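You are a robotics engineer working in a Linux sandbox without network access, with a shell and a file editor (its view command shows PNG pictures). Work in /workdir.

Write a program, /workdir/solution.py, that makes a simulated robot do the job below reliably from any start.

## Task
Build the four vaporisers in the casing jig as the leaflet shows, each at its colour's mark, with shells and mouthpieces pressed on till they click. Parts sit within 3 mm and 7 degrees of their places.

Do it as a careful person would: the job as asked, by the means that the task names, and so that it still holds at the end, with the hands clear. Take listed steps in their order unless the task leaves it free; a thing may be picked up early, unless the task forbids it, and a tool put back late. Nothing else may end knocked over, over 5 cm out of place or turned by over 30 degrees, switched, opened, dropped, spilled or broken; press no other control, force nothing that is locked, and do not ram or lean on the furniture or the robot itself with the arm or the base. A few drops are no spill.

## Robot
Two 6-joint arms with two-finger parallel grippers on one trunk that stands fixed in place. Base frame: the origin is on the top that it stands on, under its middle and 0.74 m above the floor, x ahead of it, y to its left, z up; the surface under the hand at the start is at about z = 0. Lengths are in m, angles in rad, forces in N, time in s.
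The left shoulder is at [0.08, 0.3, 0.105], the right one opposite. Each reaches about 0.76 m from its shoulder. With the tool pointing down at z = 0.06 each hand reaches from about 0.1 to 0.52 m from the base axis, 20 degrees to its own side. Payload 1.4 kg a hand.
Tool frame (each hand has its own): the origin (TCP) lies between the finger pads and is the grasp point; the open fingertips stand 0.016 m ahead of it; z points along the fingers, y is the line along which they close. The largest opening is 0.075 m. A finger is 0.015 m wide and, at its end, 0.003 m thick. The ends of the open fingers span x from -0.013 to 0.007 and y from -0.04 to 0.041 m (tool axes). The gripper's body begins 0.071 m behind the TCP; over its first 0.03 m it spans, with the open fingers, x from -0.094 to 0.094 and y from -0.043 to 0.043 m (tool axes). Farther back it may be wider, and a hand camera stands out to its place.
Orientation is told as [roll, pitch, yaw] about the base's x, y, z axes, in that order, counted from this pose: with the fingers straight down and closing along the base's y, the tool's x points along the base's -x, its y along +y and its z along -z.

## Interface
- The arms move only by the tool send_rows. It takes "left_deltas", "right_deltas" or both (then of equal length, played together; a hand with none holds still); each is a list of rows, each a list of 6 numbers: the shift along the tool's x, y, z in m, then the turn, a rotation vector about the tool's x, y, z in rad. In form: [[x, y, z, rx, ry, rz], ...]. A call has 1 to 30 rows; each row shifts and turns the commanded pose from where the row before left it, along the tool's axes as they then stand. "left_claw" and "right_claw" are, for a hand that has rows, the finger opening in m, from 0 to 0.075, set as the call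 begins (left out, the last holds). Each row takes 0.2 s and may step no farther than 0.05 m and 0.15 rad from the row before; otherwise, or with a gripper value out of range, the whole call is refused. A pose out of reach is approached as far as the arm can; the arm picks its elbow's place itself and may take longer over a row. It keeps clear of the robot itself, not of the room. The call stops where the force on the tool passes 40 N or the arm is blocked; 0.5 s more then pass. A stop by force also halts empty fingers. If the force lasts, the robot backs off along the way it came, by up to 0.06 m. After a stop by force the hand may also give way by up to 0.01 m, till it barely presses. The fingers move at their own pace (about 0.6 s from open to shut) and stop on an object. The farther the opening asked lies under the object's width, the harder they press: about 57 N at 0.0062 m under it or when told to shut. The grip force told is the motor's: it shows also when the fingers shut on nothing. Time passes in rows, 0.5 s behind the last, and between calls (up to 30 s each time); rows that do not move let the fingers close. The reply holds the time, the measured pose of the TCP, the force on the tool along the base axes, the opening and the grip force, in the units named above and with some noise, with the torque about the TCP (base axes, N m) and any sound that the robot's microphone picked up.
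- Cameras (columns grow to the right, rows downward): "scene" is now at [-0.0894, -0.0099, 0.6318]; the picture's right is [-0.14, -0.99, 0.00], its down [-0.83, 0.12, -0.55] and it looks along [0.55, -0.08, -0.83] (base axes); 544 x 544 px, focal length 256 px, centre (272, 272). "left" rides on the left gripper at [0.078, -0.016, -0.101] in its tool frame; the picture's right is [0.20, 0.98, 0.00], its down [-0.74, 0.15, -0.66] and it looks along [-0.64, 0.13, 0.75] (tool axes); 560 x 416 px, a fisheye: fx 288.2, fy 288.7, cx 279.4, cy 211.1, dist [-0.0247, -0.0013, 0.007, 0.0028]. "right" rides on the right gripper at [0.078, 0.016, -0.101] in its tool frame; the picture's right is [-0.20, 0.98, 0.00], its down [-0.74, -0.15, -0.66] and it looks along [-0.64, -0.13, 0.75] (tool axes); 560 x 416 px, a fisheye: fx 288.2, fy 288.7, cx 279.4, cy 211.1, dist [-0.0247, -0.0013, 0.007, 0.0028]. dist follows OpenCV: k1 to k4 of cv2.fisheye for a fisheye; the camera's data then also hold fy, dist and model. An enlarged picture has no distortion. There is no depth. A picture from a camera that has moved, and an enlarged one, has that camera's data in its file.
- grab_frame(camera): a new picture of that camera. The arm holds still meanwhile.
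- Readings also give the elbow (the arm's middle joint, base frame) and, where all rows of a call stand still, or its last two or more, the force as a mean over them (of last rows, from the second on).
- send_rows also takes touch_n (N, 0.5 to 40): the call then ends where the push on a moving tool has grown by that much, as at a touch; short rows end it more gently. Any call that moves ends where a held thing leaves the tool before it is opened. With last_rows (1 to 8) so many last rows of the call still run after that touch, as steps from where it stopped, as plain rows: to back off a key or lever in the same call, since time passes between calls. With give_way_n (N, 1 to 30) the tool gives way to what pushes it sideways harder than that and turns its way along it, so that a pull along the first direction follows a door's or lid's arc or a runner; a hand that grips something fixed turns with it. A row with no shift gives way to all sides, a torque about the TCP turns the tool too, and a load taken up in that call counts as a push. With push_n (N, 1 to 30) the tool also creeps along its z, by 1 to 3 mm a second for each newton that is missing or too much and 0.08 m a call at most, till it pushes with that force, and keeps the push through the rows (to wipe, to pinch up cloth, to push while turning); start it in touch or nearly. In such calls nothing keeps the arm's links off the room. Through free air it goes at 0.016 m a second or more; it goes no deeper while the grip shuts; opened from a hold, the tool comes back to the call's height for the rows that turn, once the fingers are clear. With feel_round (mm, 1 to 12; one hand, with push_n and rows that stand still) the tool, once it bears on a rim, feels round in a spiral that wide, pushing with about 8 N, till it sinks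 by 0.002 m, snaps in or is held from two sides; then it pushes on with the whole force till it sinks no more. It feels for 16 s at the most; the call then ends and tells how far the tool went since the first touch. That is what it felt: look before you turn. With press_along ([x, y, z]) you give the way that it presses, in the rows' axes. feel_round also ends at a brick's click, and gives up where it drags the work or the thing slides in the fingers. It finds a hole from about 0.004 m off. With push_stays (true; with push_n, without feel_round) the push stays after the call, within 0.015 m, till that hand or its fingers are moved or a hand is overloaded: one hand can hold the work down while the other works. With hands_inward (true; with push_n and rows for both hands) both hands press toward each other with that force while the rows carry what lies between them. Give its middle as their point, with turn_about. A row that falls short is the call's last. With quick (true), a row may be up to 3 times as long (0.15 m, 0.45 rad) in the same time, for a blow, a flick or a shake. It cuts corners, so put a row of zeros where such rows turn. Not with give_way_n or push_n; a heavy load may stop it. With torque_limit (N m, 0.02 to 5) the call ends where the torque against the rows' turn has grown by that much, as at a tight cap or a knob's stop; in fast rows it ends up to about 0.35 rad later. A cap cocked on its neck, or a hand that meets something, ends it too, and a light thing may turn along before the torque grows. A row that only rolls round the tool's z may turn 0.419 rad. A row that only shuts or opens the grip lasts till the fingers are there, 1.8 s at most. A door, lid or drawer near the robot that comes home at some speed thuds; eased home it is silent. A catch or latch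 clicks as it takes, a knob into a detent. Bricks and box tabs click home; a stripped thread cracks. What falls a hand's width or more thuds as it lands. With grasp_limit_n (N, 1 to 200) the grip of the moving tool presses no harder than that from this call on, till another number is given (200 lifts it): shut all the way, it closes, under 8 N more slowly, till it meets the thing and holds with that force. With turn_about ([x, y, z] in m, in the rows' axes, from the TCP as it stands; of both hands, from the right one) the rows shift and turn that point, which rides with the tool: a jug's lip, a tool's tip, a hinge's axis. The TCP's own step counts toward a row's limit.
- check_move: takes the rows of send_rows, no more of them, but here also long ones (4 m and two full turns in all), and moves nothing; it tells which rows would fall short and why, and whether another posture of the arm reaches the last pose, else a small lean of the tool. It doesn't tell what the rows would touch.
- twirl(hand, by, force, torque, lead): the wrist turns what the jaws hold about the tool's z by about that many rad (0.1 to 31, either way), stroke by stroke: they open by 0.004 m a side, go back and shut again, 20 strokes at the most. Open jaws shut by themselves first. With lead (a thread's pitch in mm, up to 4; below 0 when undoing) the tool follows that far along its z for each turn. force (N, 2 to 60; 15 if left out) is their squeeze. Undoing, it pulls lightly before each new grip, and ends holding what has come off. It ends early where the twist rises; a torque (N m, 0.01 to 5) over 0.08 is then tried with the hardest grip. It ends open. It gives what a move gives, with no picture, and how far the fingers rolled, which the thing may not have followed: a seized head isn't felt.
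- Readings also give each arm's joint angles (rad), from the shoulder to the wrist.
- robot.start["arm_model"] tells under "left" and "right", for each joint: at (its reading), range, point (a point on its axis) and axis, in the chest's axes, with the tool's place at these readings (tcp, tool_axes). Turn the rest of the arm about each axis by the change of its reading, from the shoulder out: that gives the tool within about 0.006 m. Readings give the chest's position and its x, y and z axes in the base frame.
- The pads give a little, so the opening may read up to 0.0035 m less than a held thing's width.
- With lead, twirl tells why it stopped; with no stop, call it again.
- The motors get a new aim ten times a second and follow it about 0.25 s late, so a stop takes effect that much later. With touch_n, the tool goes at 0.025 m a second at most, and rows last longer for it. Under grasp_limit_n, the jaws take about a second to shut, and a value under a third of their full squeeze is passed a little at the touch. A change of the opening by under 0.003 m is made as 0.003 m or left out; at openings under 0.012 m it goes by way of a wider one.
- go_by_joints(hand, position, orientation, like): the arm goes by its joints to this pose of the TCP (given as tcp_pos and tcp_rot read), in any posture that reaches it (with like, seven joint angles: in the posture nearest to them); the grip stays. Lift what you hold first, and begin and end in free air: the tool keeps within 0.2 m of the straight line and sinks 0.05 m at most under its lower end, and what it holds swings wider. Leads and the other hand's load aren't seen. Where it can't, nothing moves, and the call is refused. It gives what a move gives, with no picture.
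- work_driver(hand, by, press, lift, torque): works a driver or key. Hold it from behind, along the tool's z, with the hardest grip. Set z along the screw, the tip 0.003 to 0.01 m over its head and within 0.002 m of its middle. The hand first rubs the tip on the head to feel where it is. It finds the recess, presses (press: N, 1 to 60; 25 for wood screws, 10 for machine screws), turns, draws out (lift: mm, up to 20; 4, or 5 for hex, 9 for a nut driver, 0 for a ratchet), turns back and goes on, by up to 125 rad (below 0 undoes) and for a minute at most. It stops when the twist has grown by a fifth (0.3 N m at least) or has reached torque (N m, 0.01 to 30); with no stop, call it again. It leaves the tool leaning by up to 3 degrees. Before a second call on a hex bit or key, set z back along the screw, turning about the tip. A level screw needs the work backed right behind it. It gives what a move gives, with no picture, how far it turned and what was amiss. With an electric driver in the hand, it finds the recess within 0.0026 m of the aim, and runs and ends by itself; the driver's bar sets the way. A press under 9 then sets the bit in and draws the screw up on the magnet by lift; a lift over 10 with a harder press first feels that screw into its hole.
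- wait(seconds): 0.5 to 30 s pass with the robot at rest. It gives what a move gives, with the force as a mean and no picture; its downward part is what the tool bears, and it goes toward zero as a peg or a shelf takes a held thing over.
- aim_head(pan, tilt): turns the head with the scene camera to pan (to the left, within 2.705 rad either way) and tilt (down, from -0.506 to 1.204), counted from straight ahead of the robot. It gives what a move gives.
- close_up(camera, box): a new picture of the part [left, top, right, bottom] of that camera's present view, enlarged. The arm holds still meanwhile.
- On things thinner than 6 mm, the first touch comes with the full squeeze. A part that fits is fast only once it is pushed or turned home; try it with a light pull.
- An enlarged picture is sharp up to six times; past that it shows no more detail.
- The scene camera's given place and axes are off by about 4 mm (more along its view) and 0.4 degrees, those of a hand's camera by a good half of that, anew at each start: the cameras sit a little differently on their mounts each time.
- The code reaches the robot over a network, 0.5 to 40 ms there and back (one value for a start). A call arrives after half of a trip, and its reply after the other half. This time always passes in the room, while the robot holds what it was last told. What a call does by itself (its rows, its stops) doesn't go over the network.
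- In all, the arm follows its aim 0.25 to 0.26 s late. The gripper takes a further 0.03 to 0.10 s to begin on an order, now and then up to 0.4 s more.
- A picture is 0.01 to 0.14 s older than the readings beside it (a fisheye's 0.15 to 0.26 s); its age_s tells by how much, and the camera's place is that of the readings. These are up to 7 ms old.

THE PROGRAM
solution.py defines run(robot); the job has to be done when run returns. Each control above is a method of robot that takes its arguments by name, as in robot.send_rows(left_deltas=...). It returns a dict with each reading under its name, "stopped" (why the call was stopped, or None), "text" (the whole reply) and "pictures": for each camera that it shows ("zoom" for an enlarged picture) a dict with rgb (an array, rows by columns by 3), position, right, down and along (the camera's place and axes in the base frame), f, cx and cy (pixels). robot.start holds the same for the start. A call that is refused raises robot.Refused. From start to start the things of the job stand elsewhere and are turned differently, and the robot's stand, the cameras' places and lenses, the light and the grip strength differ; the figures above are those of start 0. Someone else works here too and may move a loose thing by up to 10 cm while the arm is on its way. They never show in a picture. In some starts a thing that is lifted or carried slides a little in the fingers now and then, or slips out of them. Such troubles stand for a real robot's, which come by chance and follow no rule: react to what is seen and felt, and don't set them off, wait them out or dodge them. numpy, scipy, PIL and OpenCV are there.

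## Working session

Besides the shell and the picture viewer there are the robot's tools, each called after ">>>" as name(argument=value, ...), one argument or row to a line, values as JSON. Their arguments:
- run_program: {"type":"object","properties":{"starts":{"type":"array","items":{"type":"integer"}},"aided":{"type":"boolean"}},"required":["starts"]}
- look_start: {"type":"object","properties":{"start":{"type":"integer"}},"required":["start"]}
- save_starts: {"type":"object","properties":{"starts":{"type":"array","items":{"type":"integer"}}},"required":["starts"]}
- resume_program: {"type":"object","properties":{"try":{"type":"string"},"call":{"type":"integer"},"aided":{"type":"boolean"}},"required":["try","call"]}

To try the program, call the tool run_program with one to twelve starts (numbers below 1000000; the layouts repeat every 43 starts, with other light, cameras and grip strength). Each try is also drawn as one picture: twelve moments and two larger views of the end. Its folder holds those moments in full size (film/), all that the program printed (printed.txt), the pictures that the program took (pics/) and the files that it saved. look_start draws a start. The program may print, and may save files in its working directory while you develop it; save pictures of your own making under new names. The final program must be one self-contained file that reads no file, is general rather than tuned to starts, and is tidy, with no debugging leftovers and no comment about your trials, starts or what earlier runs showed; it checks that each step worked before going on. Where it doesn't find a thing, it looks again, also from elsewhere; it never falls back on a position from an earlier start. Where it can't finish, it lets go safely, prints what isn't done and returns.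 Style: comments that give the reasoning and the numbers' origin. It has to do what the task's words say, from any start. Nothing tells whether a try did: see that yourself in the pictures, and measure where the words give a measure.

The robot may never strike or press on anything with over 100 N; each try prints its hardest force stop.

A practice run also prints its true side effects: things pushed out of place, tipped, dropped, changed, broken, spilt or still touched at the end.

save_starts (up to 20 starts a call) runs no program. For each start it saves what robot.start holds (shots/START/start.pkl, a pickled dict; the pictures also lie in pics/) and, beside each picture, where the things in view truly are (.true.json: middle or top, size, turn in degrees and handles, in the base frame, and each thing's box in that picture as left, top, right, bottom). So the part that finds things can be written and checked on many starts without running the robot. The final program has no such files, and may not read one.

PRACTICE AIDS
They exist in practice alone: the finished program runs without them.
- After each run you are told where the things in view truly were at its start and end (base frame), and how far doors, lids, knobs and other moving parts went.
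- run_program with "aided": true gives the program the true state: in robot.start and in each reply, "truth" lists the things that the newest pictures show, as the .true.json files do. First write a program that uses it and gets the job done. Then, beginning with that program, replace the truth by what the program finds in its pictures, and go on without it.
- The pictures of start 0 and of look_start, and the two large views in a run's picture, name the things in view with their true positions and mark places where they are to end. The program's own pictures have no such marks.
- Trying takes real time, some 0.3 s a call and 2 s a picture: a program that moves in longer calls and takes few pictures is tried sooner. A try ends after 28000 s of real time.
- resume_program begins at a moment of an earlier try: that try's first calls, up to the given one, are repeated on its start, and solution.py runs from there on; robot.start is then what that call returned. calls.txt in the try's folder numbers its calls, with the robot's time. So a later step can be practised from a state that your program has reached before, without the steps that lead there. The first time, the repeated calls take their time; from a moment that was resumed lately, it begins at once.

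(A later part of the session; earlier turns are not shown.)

```bash
cd /workdir && cat src/f_arm.py
```

```text
from e_find import *  # DEV

# ---------------------------------------------------------------------------
# The arms. Links and ranges are those of robot.start["arm_model"]; all six joints
# stand at zero with the arm straight up, and functions take stacks of postures.
# ---------------------------------------------------------------------------
AXES = (2, 1, 1, 1, 0, 2)
LINKS = np.array([(0, 0, 0), (20, 0, 0), (0, 0, 264), (-60, 0, 245), (0, 0, 73.9), (0, 0, 0)]) * MM
FLANGE = shift(44 * MM, 0, 166.4 * MM)
KINK = np.arctan2(60, 245)  # the elbow's angle when the arm is stretched
# Each range is cut short of its stop, and the elbow's of the stretched arm.
LOWEST = np.array([-2.5, -1.45, KINK + 0.25, -1.5, -1.42, -2.0])
HIGHEST = np.array([2.5, 1.95, 2.98, 1.5, 1.42, 2.0])
PARKED = np.array([0, -0.45, 1.3, 0.9, 0, 0])  # folded high over its own foot
# Rough weights (link, place along it in m, kg): only the way they bend the joints counts.
WEIGHTS = ((1, 0.13, 1.2), (2, 0.13, 1.0), (3, 0.05, 0.45), (4, 0.0, 0.4), (5, 0.07, 0.7))
WIDE = 75 * MM


class Trouble(Exception):
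    """A step went wrong in a way that a new look at the bench may mend."""


def link_frames(foot, Q):
    """The pose of each link and, last, of the tool."""
    frames, T = [], foot
    for j, axis in enumerate(AXES):
        a, b = (axis + 1) % 3, (axis + 2) % 3
        M = np.zeros(Q.shape[:-1] + (4, 4)) + shift(*LINKS[j])
        M[..., a, a] = M[..., b, b] = np.cos(Q[..., j])
        M[..., b, a] = np.sin(Q[..., j])
        M[..., a, b] = -M[..., b, a]
        T = T @ M
        frames.append(T)
    return frames + [T @ FLANGE]


def joints_for(foot, T):
    """The joint angles that put the tool at T; NaN where it is too far."""
    T = inv(foot) @ T
    R = T[..., :3, :3]
    wrist = T[..., :3, 3] - R @ FLANGE[:3, 3]
    swing = np.arctan2(wrist[..., 1], wrist[..., 0])
    c, s = np.cos(swing)[..., None], np.sin(swing)[..., None]
    outward, across = c * R[..., 0, :] + s * R[..., 1, :], c * R[..., 1, :] - s * R[..., 0, :]
    pitch = (np.arctan2(outward[..., 2], R[..., 2, 2]) + 1) % (2 * np.pi) - 1
    x = np.hypot(wrist[..., 0], wrist[..., 1]) - LINKS[1, 0] - LINKS[4, 2] * np.sin(pitch)
    z = wrist[..., 2] - LINKS[4, 2] * np.cos(pitch)
    upper, fore = LINKS[2, 2], norm(LINKS[3])
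    cosine = (x * x + z * z - upper ** 2 - fore ** 2) / (2 * upper * fore)
    bend = np.arccos(np.where(np.abs(cosine) <= 1, cosine, np.nan))
    shoulder = np.arctan2(x, z) - np.arctan2(fore * np.sin(bend), upper + fore * np.cos(bend))
    return np.stack([swing, shoulder, bend + KINK, pitch - shoulder - bend - KINK,
                     -np.arcsin(np.clip(across[..., 2], -1, 1)), np.arctan2(across[..., 0], across[..., 1])], -1)


def gravity_torques(Q):
    """What the arm's weight puts on the four middle joints (N m)."""
    frames = link_frames(np.eye(4), Q)
    torques = np.zeros(Q.shape[:-1] + (4,))
    for link, along, mass in WEIGHTS:
        for j in range(1, min(link, 4) + 1):
            lever = frames[link][..., :3, 3] + along * frames[link][..., :3, 2] - frames[j][..., :3, 3]
            axis = frames[j][..., :3, AXES[j]]
            torques[..., j - 1] += 9.81 * mass * (lever[..., 0] * axis[..., 1] - lever[..., 1] * axis[..., 0])
    return torques


def between(A, B, step, turn=0.1):
    """Poses on the straight way from A to B, without A."""
    d = gap(A, B)
    n = max(1, int(np.ceil(max(norm(d[:3]) / step, norm(d[3:]) / turn))))
    return [nudge(A, d * k / n) for k in range(1, n + 1)]


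class Arm:
    """One arm, with what its camera has taught about where its readings are wrong.

    `errors` holds the nudge of the foot (6), the joints' offsets (6), the give of the four
    middle joints under the arm's weight (4) and the nudge of the camera on its mount (6);
    `doubt` is their covariance. Postures and poses are true ones unless called readings.
    """

    # The offsets give the 2 to 6 degrees that the hand is said to be off; most of it is in the wrist.
    DOUBT = np.diag(np.r_[np.array([6, 6, 3]) * MM, np.array([0.4, 0.4, 0.6, 1, 1, 1.2, 3, 3, 3]) * DEG,
                          np.array([0.04, 0.04, 0.2, 0.5]) * DEG, [2.5 * MM] * 3, [0.3 * DEG] * 3] ** 2)
    GIVE = np.array([0.05, 0.05, 0.35, 0.9]) * DEG  # per N m, seen as the camera's sag over many postures
    REST = spread(0.7, 0.2)  # what this model leaves unexplained

    def __init__(self, robot, hand):
        self.robot, self.hand, self.reply = robot, hand, robot.start
        self.side = 1 if hand == "left" else -1
        self.errors, self.doubt = np.r_[np.zeros(12), self.GIVE, np.zeros(6)], self.DOUBT.copy()
        self.read_foot = shift(0.06, 0.3 * self.side, 0.105)
        picture = robot.start["pictures"][hand]
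        self.gains = white_balance(picture["rgb"])
        self.lens = View(picture, self.gains)
        self.told_mount = inv(self.reading) @ self.lens.C
        self.aim = self.reading  # the commanded pose, by dead reckoning
        self.opening = WIDE
        self.held = self.in_hand = None  # the part in the fingers, and its pose in the tool's frame
        self.sounds = []

    def read(self, name):
        return self.reply[f"{self.hand}_{name}"]

    @property
    def reading(self):
        roll, pitch, yaw = self.read("tcp_rot")
        return pose(rz(yaw) @ ry(pitch) @ rx(roll) @ DOWN, self.read("tcp_pos"))

    @property
    def force(self):
        return np.array(self.reply.get(f"{self.hand}_mean force", self.read("ft_force")))

    @property
    def foot(self):
        return nudge(self.read_foot, self.errors[:6])

    @property
    def mount(self):
        return nudge(self.told_mount, self.errors[16:])

    @property
    def posture(self):
        Q = joints_for(self.read_foot, self.reading)
        return Q + self.bend(Q, self.errors)

    @property
    def tool(self):
        return link_frames(self.foot, self.posture)[-1]

    @staticmethod
    def bend(Q, errors):
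        """True joint angles less their readings."""
        bend = np.zeros(Q.shape) + errors[6:12]
        bend[..., 1:5] += errors[12:16] * gravity_torques(Q)
        return bend

    def camera(self, errors=None, Q=None):
        """The camera's pose, at the present or other joint readings."""
        errors = self.errors if errors is None else errors
        Q = joints_for(self.read_foot, self.reading) if Q is None else Q
        tool = link_frames(nudge(self.read_foot, errors[:6]), Q + self.bend(Q, errors))[-1]
        return tool @ nudge(self.told_mount, errors[16:])

    def as_read(self, Q):
        return Q - self.bend(Q - self.bend(Q, self.errors), self.errors)

    def strain(self, Q):
        """0 for a posture well inside the joints' ranges, up to 1 at their ends, inf beyond."""
        Q = Q - self.errors[6:12]
        spare = np.minimum(Q - LOWEST, HIGHEST - Q).min(-1)
        return np.where(spare > 0, ramp(-spare, -0.25, 0) ** 2, np.inf)

    # -- Moving ---------------------------------------------------------------

    def send(self, poses, opening=None, **options):
        """Commands the poses one per row; returns why the arm stopped short, or None."""
        if opening is not None:
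            self.opening = float(np.clip(opening, 0, WIDE))
            options[f"{self.hand}_claw"] = self.opening
        for first in range(0, len(poses), 30):
            start, chunk = self.aim, poses[first:first + 30]
            steps = [inv(A) @ B for A, B in zip([start, *chunk], chunk)]
            rows = [[float(x) for x in (*D[:3, 3], *rotvec(D[:3, :3]))] for D in steps]
            self.reply = self.robot.send_rows(**{f"{self.hand}_deltas": rows}, **options)
            self.aim, text = chunk[-1], self.reply["text"]
            self.sounds += [word for word in ("click", "thud") if word in text]
            dev.reply(self)  # DEV
            why = self.reply["stopped"] or ("out of reach" if "out of reach" in text else None)
            if why and "row's line" in text:
                way = gap(start, self.aim)
                share = (self.reading - start)[:3, 3] @ way[:3] / (way[:3] @ way[:3] + 1e-12)
                self.aim = nudge(start, way * min(share, 1))
            elif why or "push_n" in options:
                self.aim = self.reading
            if why:
                return why
        return None

    def stay(self, rows=1, opening=None, **options):
        return self.send([self.aim] * rows, opening, **options)

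    def follow(self, path, opening=None):
        """Goes through true postures, one per row."""
        lag = gap(self.aim, self.reading)
        if norm(lag[:3]) > 4 * MM or norm(lag[3:]) > 1.5 * DEG:  # more than friction explains
            self.aim = self.reading
        poses = [self.aim]
        for T in link_frames(self.read_foot, self.as_read(np.array(path)))[-1]:
            poses += between(poses[-1], T, 0.049, 0.148)
        why = self.send(poses[1:] + poses[-1:], opening)
        if why:
            raise Trouble(f"the {self.hand} arm stopped on its way: {why}")

    def reading_for(self, T):
        Q = joints_for(self.foot, T)
        if np.isnan(Q).any():
            raise Trouble(f"the {self.hand} arm is too short")
        return link_frames(self.read_foot, self.as_read(Q))[-1]

    def line(self, *stops, step=12 * MM, opening=None, rest=0, **options):
        """Goes straight from stop to stop. The command keeps its present lead over the reading."""
        poses = [self.aim]
        for T in stops:
            poses += between(poses[-1], nudge(self.aim, gap(self.reading, self.reading_for(T))), step)
        return self.send(poses[1:] + poses[-1:] * rest, opening, **options)

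    def settle(self, T, within=0.5 * MM, tries=3):
        """Friction leaves each move off by about 0.5 mm, at random: tries again till it is near."""
        for _ in range(tries):
            off = gap(self.tool, T)
            if norm(off[:3]) < within and norm(off[3:]) < 0.7 * DEG:
                break
            self.line(T)

    # -- Looking --------------------------------------------------------------

    def look(self, points=None, margin=0.0):
        """A picture that holds the points with a margin, enlarged if they allow it."""
        C, side = self.camera(), np.inf
        if points is not None:
            P = apply(inv(C), points)
            uv = self.lens.project(P)
            side = max(np.ptp(uv, axis=0).max() + 2 * margin * self.lens.f[0] / norm(P.mean(0)), 100)
        if side > self.lens.size.min():
            picture = self.robot.grab_frame(camera=self.hand)["pictures"][self.hand]
        else:
            low = np.clip((uv.min(0) + uv.max(0) - side) / 2, 0, self.lens.size - side)
            box = [float(x) for x in (*low, *(low + side))]
            picture = self.robot.close_up(camera=self.hand, box=box)["pictures"]["zoom"]
        self.gains = white_balance(picture["rgb"], self.gains)
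        return View(picture, self.gains, C)

    def screens(self):
        """The fingers and what they hold, as things that hide others from the camera."""
        tool = self.tool
        things = [Thing("fingers", fingers_shape(round(self.read("gripper_width"), 4)), tool)]
        return things + ([Thing("load", self.held.shape, tool @ self.in_hand)] if self.held else [])

    def slopes(self, seen):
        """How a pose in the camera's frame, seen(errors), changes with each of the errors."""
        now = seen(self.errors)
        return np.stack([gap(now, seen(self.errors + 1e-5 * e)) for e in np.eye(len(self.errors))], 1) / 1e-5

    def learn(self, slopes, prior, guess, fit):
        """A Kalman step on the errors, from a fit that began at guess +- prior."""
        lever = self.doubt @ slopes.T
        self.errors = self.errors + lever @ np.linalg.solve(prior, gap(guess, fit.T))
        self.doubt = self.doubt - lever @ np.linalg.solve(np.eye(6) + fit.info @ prior, fit.info) @ lever.T
        self.doubt[:16, :16] += 5e-4 * self.DOUBT[:16, :16]  # never grow too sure of a rough model

    def learn_mount(self):
        """Finds the camera's place on the hand from the fingers' outline; True if that worked."""
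        fingers = self.screens()[0]
        view = self.look(apply(fingers.T, np.vstack([p.corners for p in fingers.shape.pieces[1::3]])), 22 * MM)
        slopes = self.slopes(lambda errors: inv(nudge(self.told_mount, errors[16:])))
        guess, prior = inv(self.mount), slopes @ self.doubt @ slopes.T + spread(0.2, 0.1)
        slack = 1.5 * MM + 3 * np.sqrt(prior[0, 0])
        fit = Fit(view, fingers.shape, guess, prior, slack=slack)
        dev.fit(view, fit, "fingers")  # DEV
        if fit.support > 0.6:
            self.learn(slopes, prior, guess, fit)
        return fit.support > 0.6

    def find(self, view, shape, T, doubt, others, trust=0.65):
        """Fits a thing that is believed at T +- doubt, and learns from it if the fit is good.

        The result's `world` is where this arm has to go to meet the thing, its own errors
        included, and `doubt` the covariance of that.
        """
        Q = joints_for(self.read_foot, self.reading)
        slopes = self.slopes(lambda errors: inv(self.camera(errors, Q)) @ T)
        back = inv(self.camera())
        R = turn6(back[:3, :3])
        guess, prior = back @ T, slopes @ self.doubt @ slopes.T + self.REST + R @ doubt @ R.T
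        slack = 1.5 * MM + 2.5 * np.sqrt(prior[0, 0] + prior[1, 1])
        others = [(o.shape, back @ o.T) for o in list(others) + self.screens()]
        fit = Fit(view, shape, guess, prior, others, slack)
        off = gap(guess, fit.T)
        fit.surprise = float(np.sqrt(off @ np.linalg.solve(prior, off)))
        if fit.support > trust and fit.count > 40 and fit.surprise < 5:
            self.learn(slopes, prior, guess, fit)
        view.C = self.camera()
        fit.world = view.C @ fit.T
        fit.doubt = R.T @ np.linalg.inv(fit.info + np.linalg.inv(prior)) @ R
        return fit
```

```bash
cd /workdir && cat src/g_plan.py
```

```text
from f_arm import *  # DEV
from scipy.sparse.csgraph import dijkstra  # DEV
from scipy.spatial.distance import cdist  # DEV


# ---------------------------------------------------------------------------
# Planning: the robot as balls, routes between postures, and the choice of grips.
# ---------------------------------------------------------------------------
def finger_balls():
    """Balls (x, y, z, radius) that fill one finger; y counts from the opening."""
    sections, balls = np.array(FINGER[::-1], float).T, []
    for z, count in ((14.5, 4), (11, 5), (6, 5), (0, 5), (-8, 5), (-18, 5), (-30, 5), (-43, 5), (-58, 6)):
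        x0, x1, y0, y1 = (np.interp(z, sections[0], column) for column in sections[1:])
        r = (y1 - y0) / 2
        balls += [(x, y0 + r, z, r) for x in np.linspace(x0 + r, x1 - r, count)]
    return np.array(balls) * MM


FINGER_BALLS = finger_balls()
# The gripper's body and motor, and the camera on its strut (y as for the right hand).
BODY_BALLS = np.array([(x, y, -88, 22) for x in (-77, -45, -13) for y in (-28, 0, 28)]
                      + [(-44, 0, -120, 40), (20, 4, -118, 20), (52, 10, -112, 18), (84, 16, -106, 23)]) * MM
# Link, and a ball in its frame: the upper arm first, then elbow, forearm and wrist.
LINK_BALLS = [(1, (0, 0, z), 46) for z in (70, 135, 200)] + [(2, (0, 0, 0), 56), (2, (-55, 0, 20), 50)] \
    + [(2, (-60, 0, z), 46) for z in (90, 165)] + [(3, (0, 0, 0), 50), (3, (-40, 0, 70), 45), (4, (0, 0, 10), 45)]
# The head's pole leans back from its foot between the arms.
POLE_BALLS = np.array([(5 - 0.28 * z, 0, z, 40) for z in range(30, 620, 45)] + [(-100, 0, 650, 90)]) * MM
FAR = 40 * MM  # more room than this counts as free


def hand_balls(opening, side):
    """The hand's balls in the tool's frame, for one opening or a stack of them."""
    finger = FINGER_BALLS + np.asarray(opening)[..., None, None] / 2 * [0, 1, 0, 0]
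    body = np.broadcast_to(BODY_BALLS * [1, -side, 1, 1], finger.shape[:-2] + BODY_BALLS.shape)
    return np.concatenate([finger, finger * [1, -1, 1, 1], body], -2)


def placed(T, balls):
    """Balls moved by stacks of poses."""
    P = balls[..., :3] @ np.swapaxes(T[..., :3, :3], -1, -2) + T[..., None, :3, 3]
    return np.concatenate([P, np.broadcast_to(balls[..., 3:], P.shape[:-1] + (1,))], -1)


def arm_balls(arm, Q, hand):
    frames = link_frames(arm.foot, Q)
    links = [placed(frames[link], np.array([[*at, r]]) * MM) for link, at, r in LINK_BALLS]
    return np.concatenate(links + [placed(frames[-1], hand)], -2)


def foot_balls(arm):
    return placed(arm.foot, np.array([(0, 0, -75, 50), (0, 0, -40, 50), (15, 0, 0, 55)]) * MM)


def room_among(things, balls):
    """How far each ball is from the nearest thing, up to FAR."""
    flat = balls.reshape(-1, 4)
    P, r = np.ascontiguousarray(flat[:, :3]), flat[:, 3]
    room = np.full(len(P), FAR)
    if len(P) and things:
        reach = cdist([t.middle for t in things], P) - r
        for thing, distance in zip(things, reach):
            near = np.flatnonzero(distance < thing.shape.radius + FAR)
            if len(near):
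                distance = thing.shape.distance(apply(inv(thing.T), P[near])) - r[near]
                room[near] = np.minimum(room[near], distance)
    return room.reshape(balls.shape[:-1])


class Space:
    """What one arm has to keep clear of while the other is parked."""

    def __init__(self, arm, other, things, floor=0.0):
        self.arm, self.things, self.floor = arm, list(things), floor
        parked = arm_balls(other, PARKED, BODY_BALLS)
        self.robot = np.vstack([POLE_BALLS, foot_balls(other), parked])

    def rooms(self, Q, opening, load=None):
        """For each posture, the room to things and the room over the bench.

        `load` is the held shape with its pose in the tool's frame.
        """
        hand = hand_balls(opening, self.arm.side)
        if load is not None:
            points = apply(load[1], load[0].points[::len(load[0].points) // 70])
            hand = np.vstack([hand, np.c_[points, np.full(len(points), MM)]])
        balls = arm_balls(self.arm, Q, hand)
        room = room_among(self.things, balls).min(-1)
        flat, n = balls.reshape(-1, 4), len(LINK_BALLS)
        apart = (cdist(flat[:, :3], self.robot[:, :3]) - self.robot[:, 3]).min(1) - flat[:, 3]
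        room = np.minimum(room, apart.reshape(balls.shape[:-1]).min(-1))
        own = np.concatenate([np.broadcast_to(foot_balls(self.arm), Q.shape[:-1] + (3, 4)), balls[..., :3, :]], -2)
        tip = balls[..., n - 3:, None, :]
        apart = np.linalg.norm(tip[..., :3] - own[..., None, :, :3], axis=-1) - tip[..., 3] - own[..., None, :, 3]
        return np.minimum(room, apart.min((-1, -2))), (balls[..., n - 7:, 2] - balls[..., n - 7:, 3]).min(-1) - self.floor

    def room(self, Q, opening, load=None):
        return np.minimum(*self.rooms(Q, opening, load))

    REACH = np.array([0.4, 0.45, 0.35, 0.26, 0.24, 0.13])  # about how far a radian moves the hand

    def route(self, start, goal, opening, load, rng):
        """Postures, one per row, from start to goal; the rows are short where room is scarce."""
        ends = np.array([start, goal])
        end_room = np.maximum(self.room(ends, opening, load), MM)
        raised = joints_for(self.arm.foot, np.array([shift(z=z) @ T for T in link_frames(self.arm.foot, ends)[-1]
                                                     for z in (0.02, 0.045, 0.08, 0.13)]))
        edges = {}

        def edge(a, b):
            key = a.tobytes() + b.tobytes()
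            if key not in edges:
                Q = np.linspace(a, b, 2 + int(norm((b - a) * self.REACH) / (12 * MM)))
                edges[key] = Q, self.room(Q, opening, load)
            return edges[key]

        # Corners are cut and the arm trails by some mm, so 25 mm is asked for, less near the ends.
        for care, count in ((1, 30), (1, 70), (0.6, 70), (0.3, 120)):
            share = rng.choice([0, 1, *rng.random(3)], (4 * count, 1))
            picks = start + share * (goal - start) + [0, -0.2, -0.15, 0, 0, 0] \
                + rng.normal(size=(4 * count, 6)) * 0.3 * rng.random((4 * count, 1)) ** 0.5 * count / 50
            picks = np.vstack([raised, picks, PARKED])
            picks = picks[np.isfinite(self.arm.strain(picks))]
            nodes = np.vstack([ends, picks[self.room(picks, opening, load) > 0.7 * care * end_room.min()][:count]])
            length = cdist(nodes * self.REACH, nodes * self.REACH) + 0.04
            for _ in range(3 * count):
                total, before = dijkstra(length, indices=1, return_predecessors=True)
                if np.isinf(total[0]):
                    break
                stops = [0]
                while stops[-1] != 1:
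                    stops.append(before[stops[-1]])
                for i, j in zip(stops, stops[1:]):
                    Q, room = edge(nodes[i], nodes[j])
                    away = cdist(Q * self.REACH, ends * self.REACH)
                    need = care * np.minimum((0.7 * end_room + 0.25 * away).min(1), 25 * MM)
                    if ((room < need) & (away.min(1) > 8 * MM)).any():
                        length[i, j] = length[j, i] = np.inf
                        break
                else:
                    legs = [edge(nodes[i], nodes[j]) for i, j in zip(stops, stops[1:])]
                    return self.timed(np.vstack([leg[0] for leg in legs]), np.concatenate([leg[1] for leg in legs]))
        raise Trouble(f"no free way for the {self.arm.hand} arm")

    def timed(self, Q, room):
        """A densely sampled way as rows, each within the interface's limits."""
        T = link_frames(self.arm.foot, Q)[-1]
        turn = Rotation.from_matrix(np.swapaxes(T[:-1, :3, :3], 1, 2) @ T[1:, :3, :3]).magnitude()
        rows = np.max([np.linalg.norm(np.diff(T[:, :3, 3], axis=0), axis=1) / 0.046, turn / 0.14,
                       np.linalg.norm(np.diff(Q, axis=0) * self.REACH, axis=1)
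                       / np.clip(1.6 * room[1:], 14 * MM, 64 * MM)], axis=0)
        clock = np.r_[0, np.cumsum(rows + 1e-9)]
        ticks = np.linspace(0, clock[-1], int(np.ceil(clock[-1])) + 1)[1:]
        return np.array([np.interp(ticks, clock, q) for q in Q.T]).T

    def vantages(self, point, distances, rng, count=2500):
        """Free postures from which the hand's camera sees the point beyond the fingers."""
        arm = self.arm
        sight = -unit(rng.normal(size=(count, 3)) * [1, 1, 0] * 0.5 + UP)
        right = unit(np.cross(sight, rng.normal(size=(count, 3))))
        C = np.zeros((count, 4, 4)) + np.eye(4)
        # The fingers fill the picture's lower half, so the point is kept 18 degrees above its middle.
        C[:, :3, :3] = np.stack([right, np.cross(sight, right), sight], -1) @ rx(-18 * DEG)
        C[:, :3, 3] = point - sight * rng.uniform(*distances, (count, 1))
        Q = joints_for(arm.foot, C @ inv(arm.mount))
        keep = np.flatnonzero(arm.strain(Q) < 0.3)[:200]
        Q, eye = Q[keep], C[keep, :3, 3]
        ray = point + np.linspace(0.2, 0.9, 12)[:, None, None] * (eye - point)
        foot = foot_balls(arm)
        clear = room_among(self.things, np.concatenate([ray, np.zeros(ray.shape[:2] + (1,))], -1)).min(0) > 10 * MM
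        clear &= (np.linalg.norm(ray[:, :, None] - foot[:, :3], axis=-1) > foot[:, 3]).all((0, 2))
        return Q[clear & (self.room(Q, arm.opening) > 22 * MM)]


TIP = FINGER[0][0] * MM  # the fingertips, ahead of the TCP
BACK = 32 * MM  # from this far back the hand looks at a part, and so far it withdraws
LIFT = 25 * MM
SPARES = ((7 * MM, 0.0), (4 * MM, 0.25), (2.2 * MM, 0.9))  # room between finger and part, and its cost


class Grips:
    """The ways to take a kind of part, as poses G of the tool in the part's frame.

    A hold is (axis that the fingers close along, width, heights of its middle, cost, bites),
    a bite being how far the tips pass that middle. The tool may come from any side about the axis.
    """

    def __init__(self, kind, *holds):
        found = []
        for axis, width, heights, cost, bites in holds:
            for height, bite, angle, flip in itertools.product(heights, bites, np.arange(-180, 180, 7.5) * DEG, (1, -1)):
                y = flip * np.eye(3)[axis]
                z = -rot(y * angle) @ UP
                G = pose(np.array([np.cross(y, z), y, z]).T, height * MM * UP + (bite * MM - TIP) * z)
                shallow = 0.8 * (max(bites) - bite) / max(max(bites) - min(bites), 1)
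                found.append((G, width * MM, height * MM, abs(angle), cost + shallow + 0.02 * abs(height - heights[0])))
        G, width, *rest = (np.array(column) for column in zip(*found))
        # Fingers that go 1 mm too deep must still not meet a wider piece of the part.
        balls = placed(G @ shift(z=MM), hand_balls(width + 0.8 * MM, 1))
        shape = next(iter(kind.shapes.values()))
        free = [(shape.distance(b[:, :3]) > b[:, 3]).all() for b in balls]
        self.G, self.width, self.height, self.lean, self.cost = (column[free] for column in (G, width, *rest))


@functools.lru_cache
def grips_of(kind):
    holds = {CAP: [(1, 19.7, [13.4], 0, [3.2, 1.5, 0]), (0, 33.7, [13.4], 0.5, [3.2, 1.5, 0]),
                   (1, 24, [4.5], 0.6, [2.5, 0]), (0, 38, [4.5], 1.0, [2.5, 0])],
             CORE: [(1, 18.4, [57, 63], 0, [8, 4, 1]), (0, 31.6, [57, 63], 0.4, [8, 4, 1])],
             SHELL: [(1, 24, [60, 66, 48, 36], 0, [8, 5, 2]), (0, 38, [60, 66, 48, 36], 0.4, [8, 5, 2])],
             SEAL: [(1, 9, [10.5], 0, [4, 2, 0.5, -0.5]), (0, 16, [10.5], 0.4, [4, 2, 0.5, -0.5])],
             MOUTHPIECE: [(1, 10.4, [25.5], 0, [5, 2.5, 0.5]), (0, 23, [24], 0.6, [4, 2, 0.5]),
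                          (0, 38, [9], 0.5, [5, 2.5, 0.5]), (1, 24, [9], 0.5, [2.5, 0.5])]}
    return Grips(kind, *holds[kind])


class Move:
    """One carry: which arm takes which part with which grip, and where it is to go."""

    def __init__(self, cost, arm, part, grip, spare, target, release, final):
        grips = grips_of(part.kind)
        self.cost, self.arm, self.part, self.target, self.final = cost, arm, part, target, final
        self.G, self.width, self.height = grips.G[grip], grips.width[grip], grips.height[grip]
        self.opening, self.release = self.width + 2 * spare, self.width + 2 * release


class Planner:
    """Chooses grips and, where one grip will not do, a place to set the part down between two."""

    def __init__(self, arms, things, part):
        self.arms, self.part, self.grips = arms, part, grips_of(part.kind)
        self.things = [t for t in things if t is not part]
        self.spaces = {arm: Space(arm, other, self.things) for arm, other in zip(arms, arms[::-1])}

    def stops(self, arm, T, index, rise):
        """Postures for grips on a part at T: at the part, withdrawn in two steps, and lifted."""
        tool = T @ self.grips.G[index]
        poses = [tool, tool @ shift(z=-BACK / 3), tool @ shift(z=-BACK), shift(z=rise / 2) @ tool, shift(z=rise) @ tool]
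        return joints_for(arm.foot, np.array(poses))

    def above_bench(self, T, index):
        balls = placed(T @ self.grips.G[index], hand_balls(self.grips.width[index], 1))
        return (balls[..., 2] - balls[..., 3]).min(-1) > 1.2 * MM

    def rate(self, arm, T, index=None, rise=LIFT):
        """The cost of each grip on the part at T (inf where it cannot be had), and its spare opening."""
        cost, spare = np.full(len(self.grips.G), np.inf), np.zeros(len(self.grips.G))
        index = np.arange(len(cost)) if index is None else index
        Q = self.stops(arm, T, index, rise)
        strain = arm.strain(Q).max(0)
        keep = np.isfinite(strain)
        keep[keep] = self.above_bench(T, index[keep])
        index, Q, strain = index[keep], Q[:, keep], strain[keep]
        for extra, price in SPARES:
            if len(index):
                room, floor = (r.min(0) for r in self.spaces[arm].rooms(Q, self.grips.width[index] + 2 * extra))
                now = np.where((room > 1.2 * MM) & (floor > MM),
                               price + strain + 2 * ramp(-room, -7 * MM, -MM) ** 2 + 0.5 * ramp(-floor, -3 * MM, -MM), np.inf)
                better = now < cost[index]
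                cost[index[better]], spare[index[better]] = now[better], extra
                again = room < 7 * MM
                index, Q, strain = index[again], Q[:, again], strain[again]
        return cost, spare

    def spots(self, clear_of_jig=0.0):
        """Free places on the bench, the roomiest first, with what each costs."""
        xy = np.stack(np.meshgrid(np.arange(0.1, 0.48, 0.02), np.arange(-0.5, 0.5, 0.02)), -1).reshape(-1, 2)
        balls = np.c_[xy, np.full(len(xy), 5 * MM), np.full(len(xy), 30 * MM)]
        room = room_among(self.things, balls)
        balls[:, 3] += clear_of_jig
        room = np.minimum(room, room_among([t for t in self.things if t.shape is JIG], balls))
        chosen = []
        for i in np.argsort(-room, kind="stable"):
            if room[i] > 0 and all(norm(xy[i] - xy[j]) > 0.055 for j in chosen):
                chosen.append(i)
        return xy[chosen], 0.6 * (1 - room[chosen] / FAR)

    def places(self, rests, clear_of_jig=0.0):
        """Poses to let the part go in, the poses that it then comes to rest in, and their costs."""
        xy, prices = self.spots(clear_of_jig)
        found = []
        for R, tilt, price in rests:
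            down = resting(self.part.shape, R, np.zeros(2))
            held = resting(self.part.shape, rx(tilt) @ R, np.zeros(2))
            for (x, y), extra in zip(xy, prices):
                for yaw in np.arange(0, 360, 30) * DEG:
                    T = pose(rz(yaw), (x, y, 0))
                    found.append((T @ held, T @ down, price + extra))
        return [np.array(column) for column in zip(*found)]

    def guess(self, arm, places, cost):
        """For many places the cost of the best grip there, with no look at the things around."""
        index = np.argsort(cost)[:np.isfinite(cost).sum()]
        total = np.full(len(places), np.inf)
        upright = np.round(places[:, 2, :3], 3)
        for way in np.unique(upright, axis=0):
            rows = np.flatnonzero((upright == way).all(1))
            usable = index[self.above_bench(places[rows[0]], index)][:40]
            if len(usable):
                tool = places[rows, None] @ self.grips.G[usable]
                Q = joints_for(arm.foot, np.array([tool, tool @ shift(z=-BACK)]))
                total[rows] = (arm.strain(Q).max(0) + cost[usable]).min(1)
        return total

    def picks(self):
        rated = {arm: self.rate(arm, self.part.T) for arm in self.arms}
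        return {arm: (cost + self.grips.cost, spare) for arm, (cost, spare) in rated.items()}

    def builds(self, seat, rise):
        """(arm, seat, costs, spares) for each way round that the part may sit."""
        seats = [seat, seat @ pose(rz(np.pi))] if self.part.kind.symmetric else [seat]
        index = np.flatnonzero(self.grips.lean < self.part.kind.lean)
        rated = [(arm, T, *self.rate(arm, T, index, rise)) for arm in self.arms for T in seats]
        return [(arm, T, cost + 0.8 * self.grips.lean ** 2, spare) for arm, T, cost, spare in rated]

    def direct(self, picks, builds):
        moves = []
        for arm, T, cost, release in builds:
            total = picks[arm][0] + cost
            i = total.argmin()
            moves.append(Move(total[i], arm, self.part, i, picks[arm][1][i], T, release[i], True))
        return min(moves, key=lambda move: move.cost)

    def by_way_of(self, picks, rests, builds=None, clear_of_jig=0.0, wish=None):
        """The best move to a free place, from which the part can be built in if `builds` are given."""
        held, down, price = self.places(rests, clear_of_jig) or (np.zeros((0, 4, 4)),) * 2 + (np.zeros(0),)
        price = price + (wish(down) if wish else 0)
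        onward = {arm: np.min([cost for a, _, cost, _ in builds if a is arm], axis=0) + self.grips.cost
                  for arm in self.arms} if builds else {}
        after = np.min([self.guess(arm, down, cost) for arm, cost in onward.items()], axis=0) if builds else 0
        first = np.array([self.guess(arm, held, picks[arm][0]) for arm in self.arms])
        hoped = first.min(0) + after + price
        best = Move(np.inf, None, self.part, 0, 0, None, 0, False)
        for tried, k in enumerate(np.argsort(hoped)[:80]):
            if hoped[k] >= best.cost - 0.1 or (tried > 12 and np.isfinite(best.cost)):
                break
            rest = min([(self.rate(arm, down[k], np.argsort(cost)[:60])[0] + cost).min()
                        for arm, cost in onward.items()], default=0)
            for arm in self.arms if np.isfinite(rest) else ():
                cost, spare = picks[arm]
                put, release = self.rate(arm, held[k], np.flatnonzero(np.isfinite(cost)))
                total = cost + put + rest + price[k]
                i = total.argmin()
                if total[i] < best.cost:
                    best = Move(total[i], arm, self.part, i, spare[i], held[k], release[i], False)
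                    best.rest = down[k]
        return best

    def to_seat(self, seat, rise):
        """The first move of the best way to build the part in; its cost is inf if there is none."""
        picks = self.picks()
        if not any(np.isfinite(cost).any() for cost, _ in picks.values()):
            return Move(np.inf, None, self.part, 0, 0, None, 0, False)
        builds = self.builds(seat, rise)
        best = self.direct(picks, builds)
        if best.cost > REGRIP + 0.7 and any(np.isfinite(b[2]).any() for b in builds):
            other = self.by_way_of(picks, self.rests(), builds)
            other.cost += REGRIP
            best = min(best, other, key=lambda move: move.cost)
        return best

    def rests(self):
        """(turn, tilt at which it is let go, cost) of the ways to set the part down."""
        kind = self.part.kind
        rests = [(np.eye(3), 0.0, 0.3 * (kind is CORE))]
        rests += [(np.eye(3), sign * tilt * DEG, tilt / 20) for tilt in kind.tips_back for sign in (1, -1)]
        return rests + [(R, 0.0, price) for R, price in kind.lies]


REGRIP = 1.5  # the cost of setting a part down and taking it again
```

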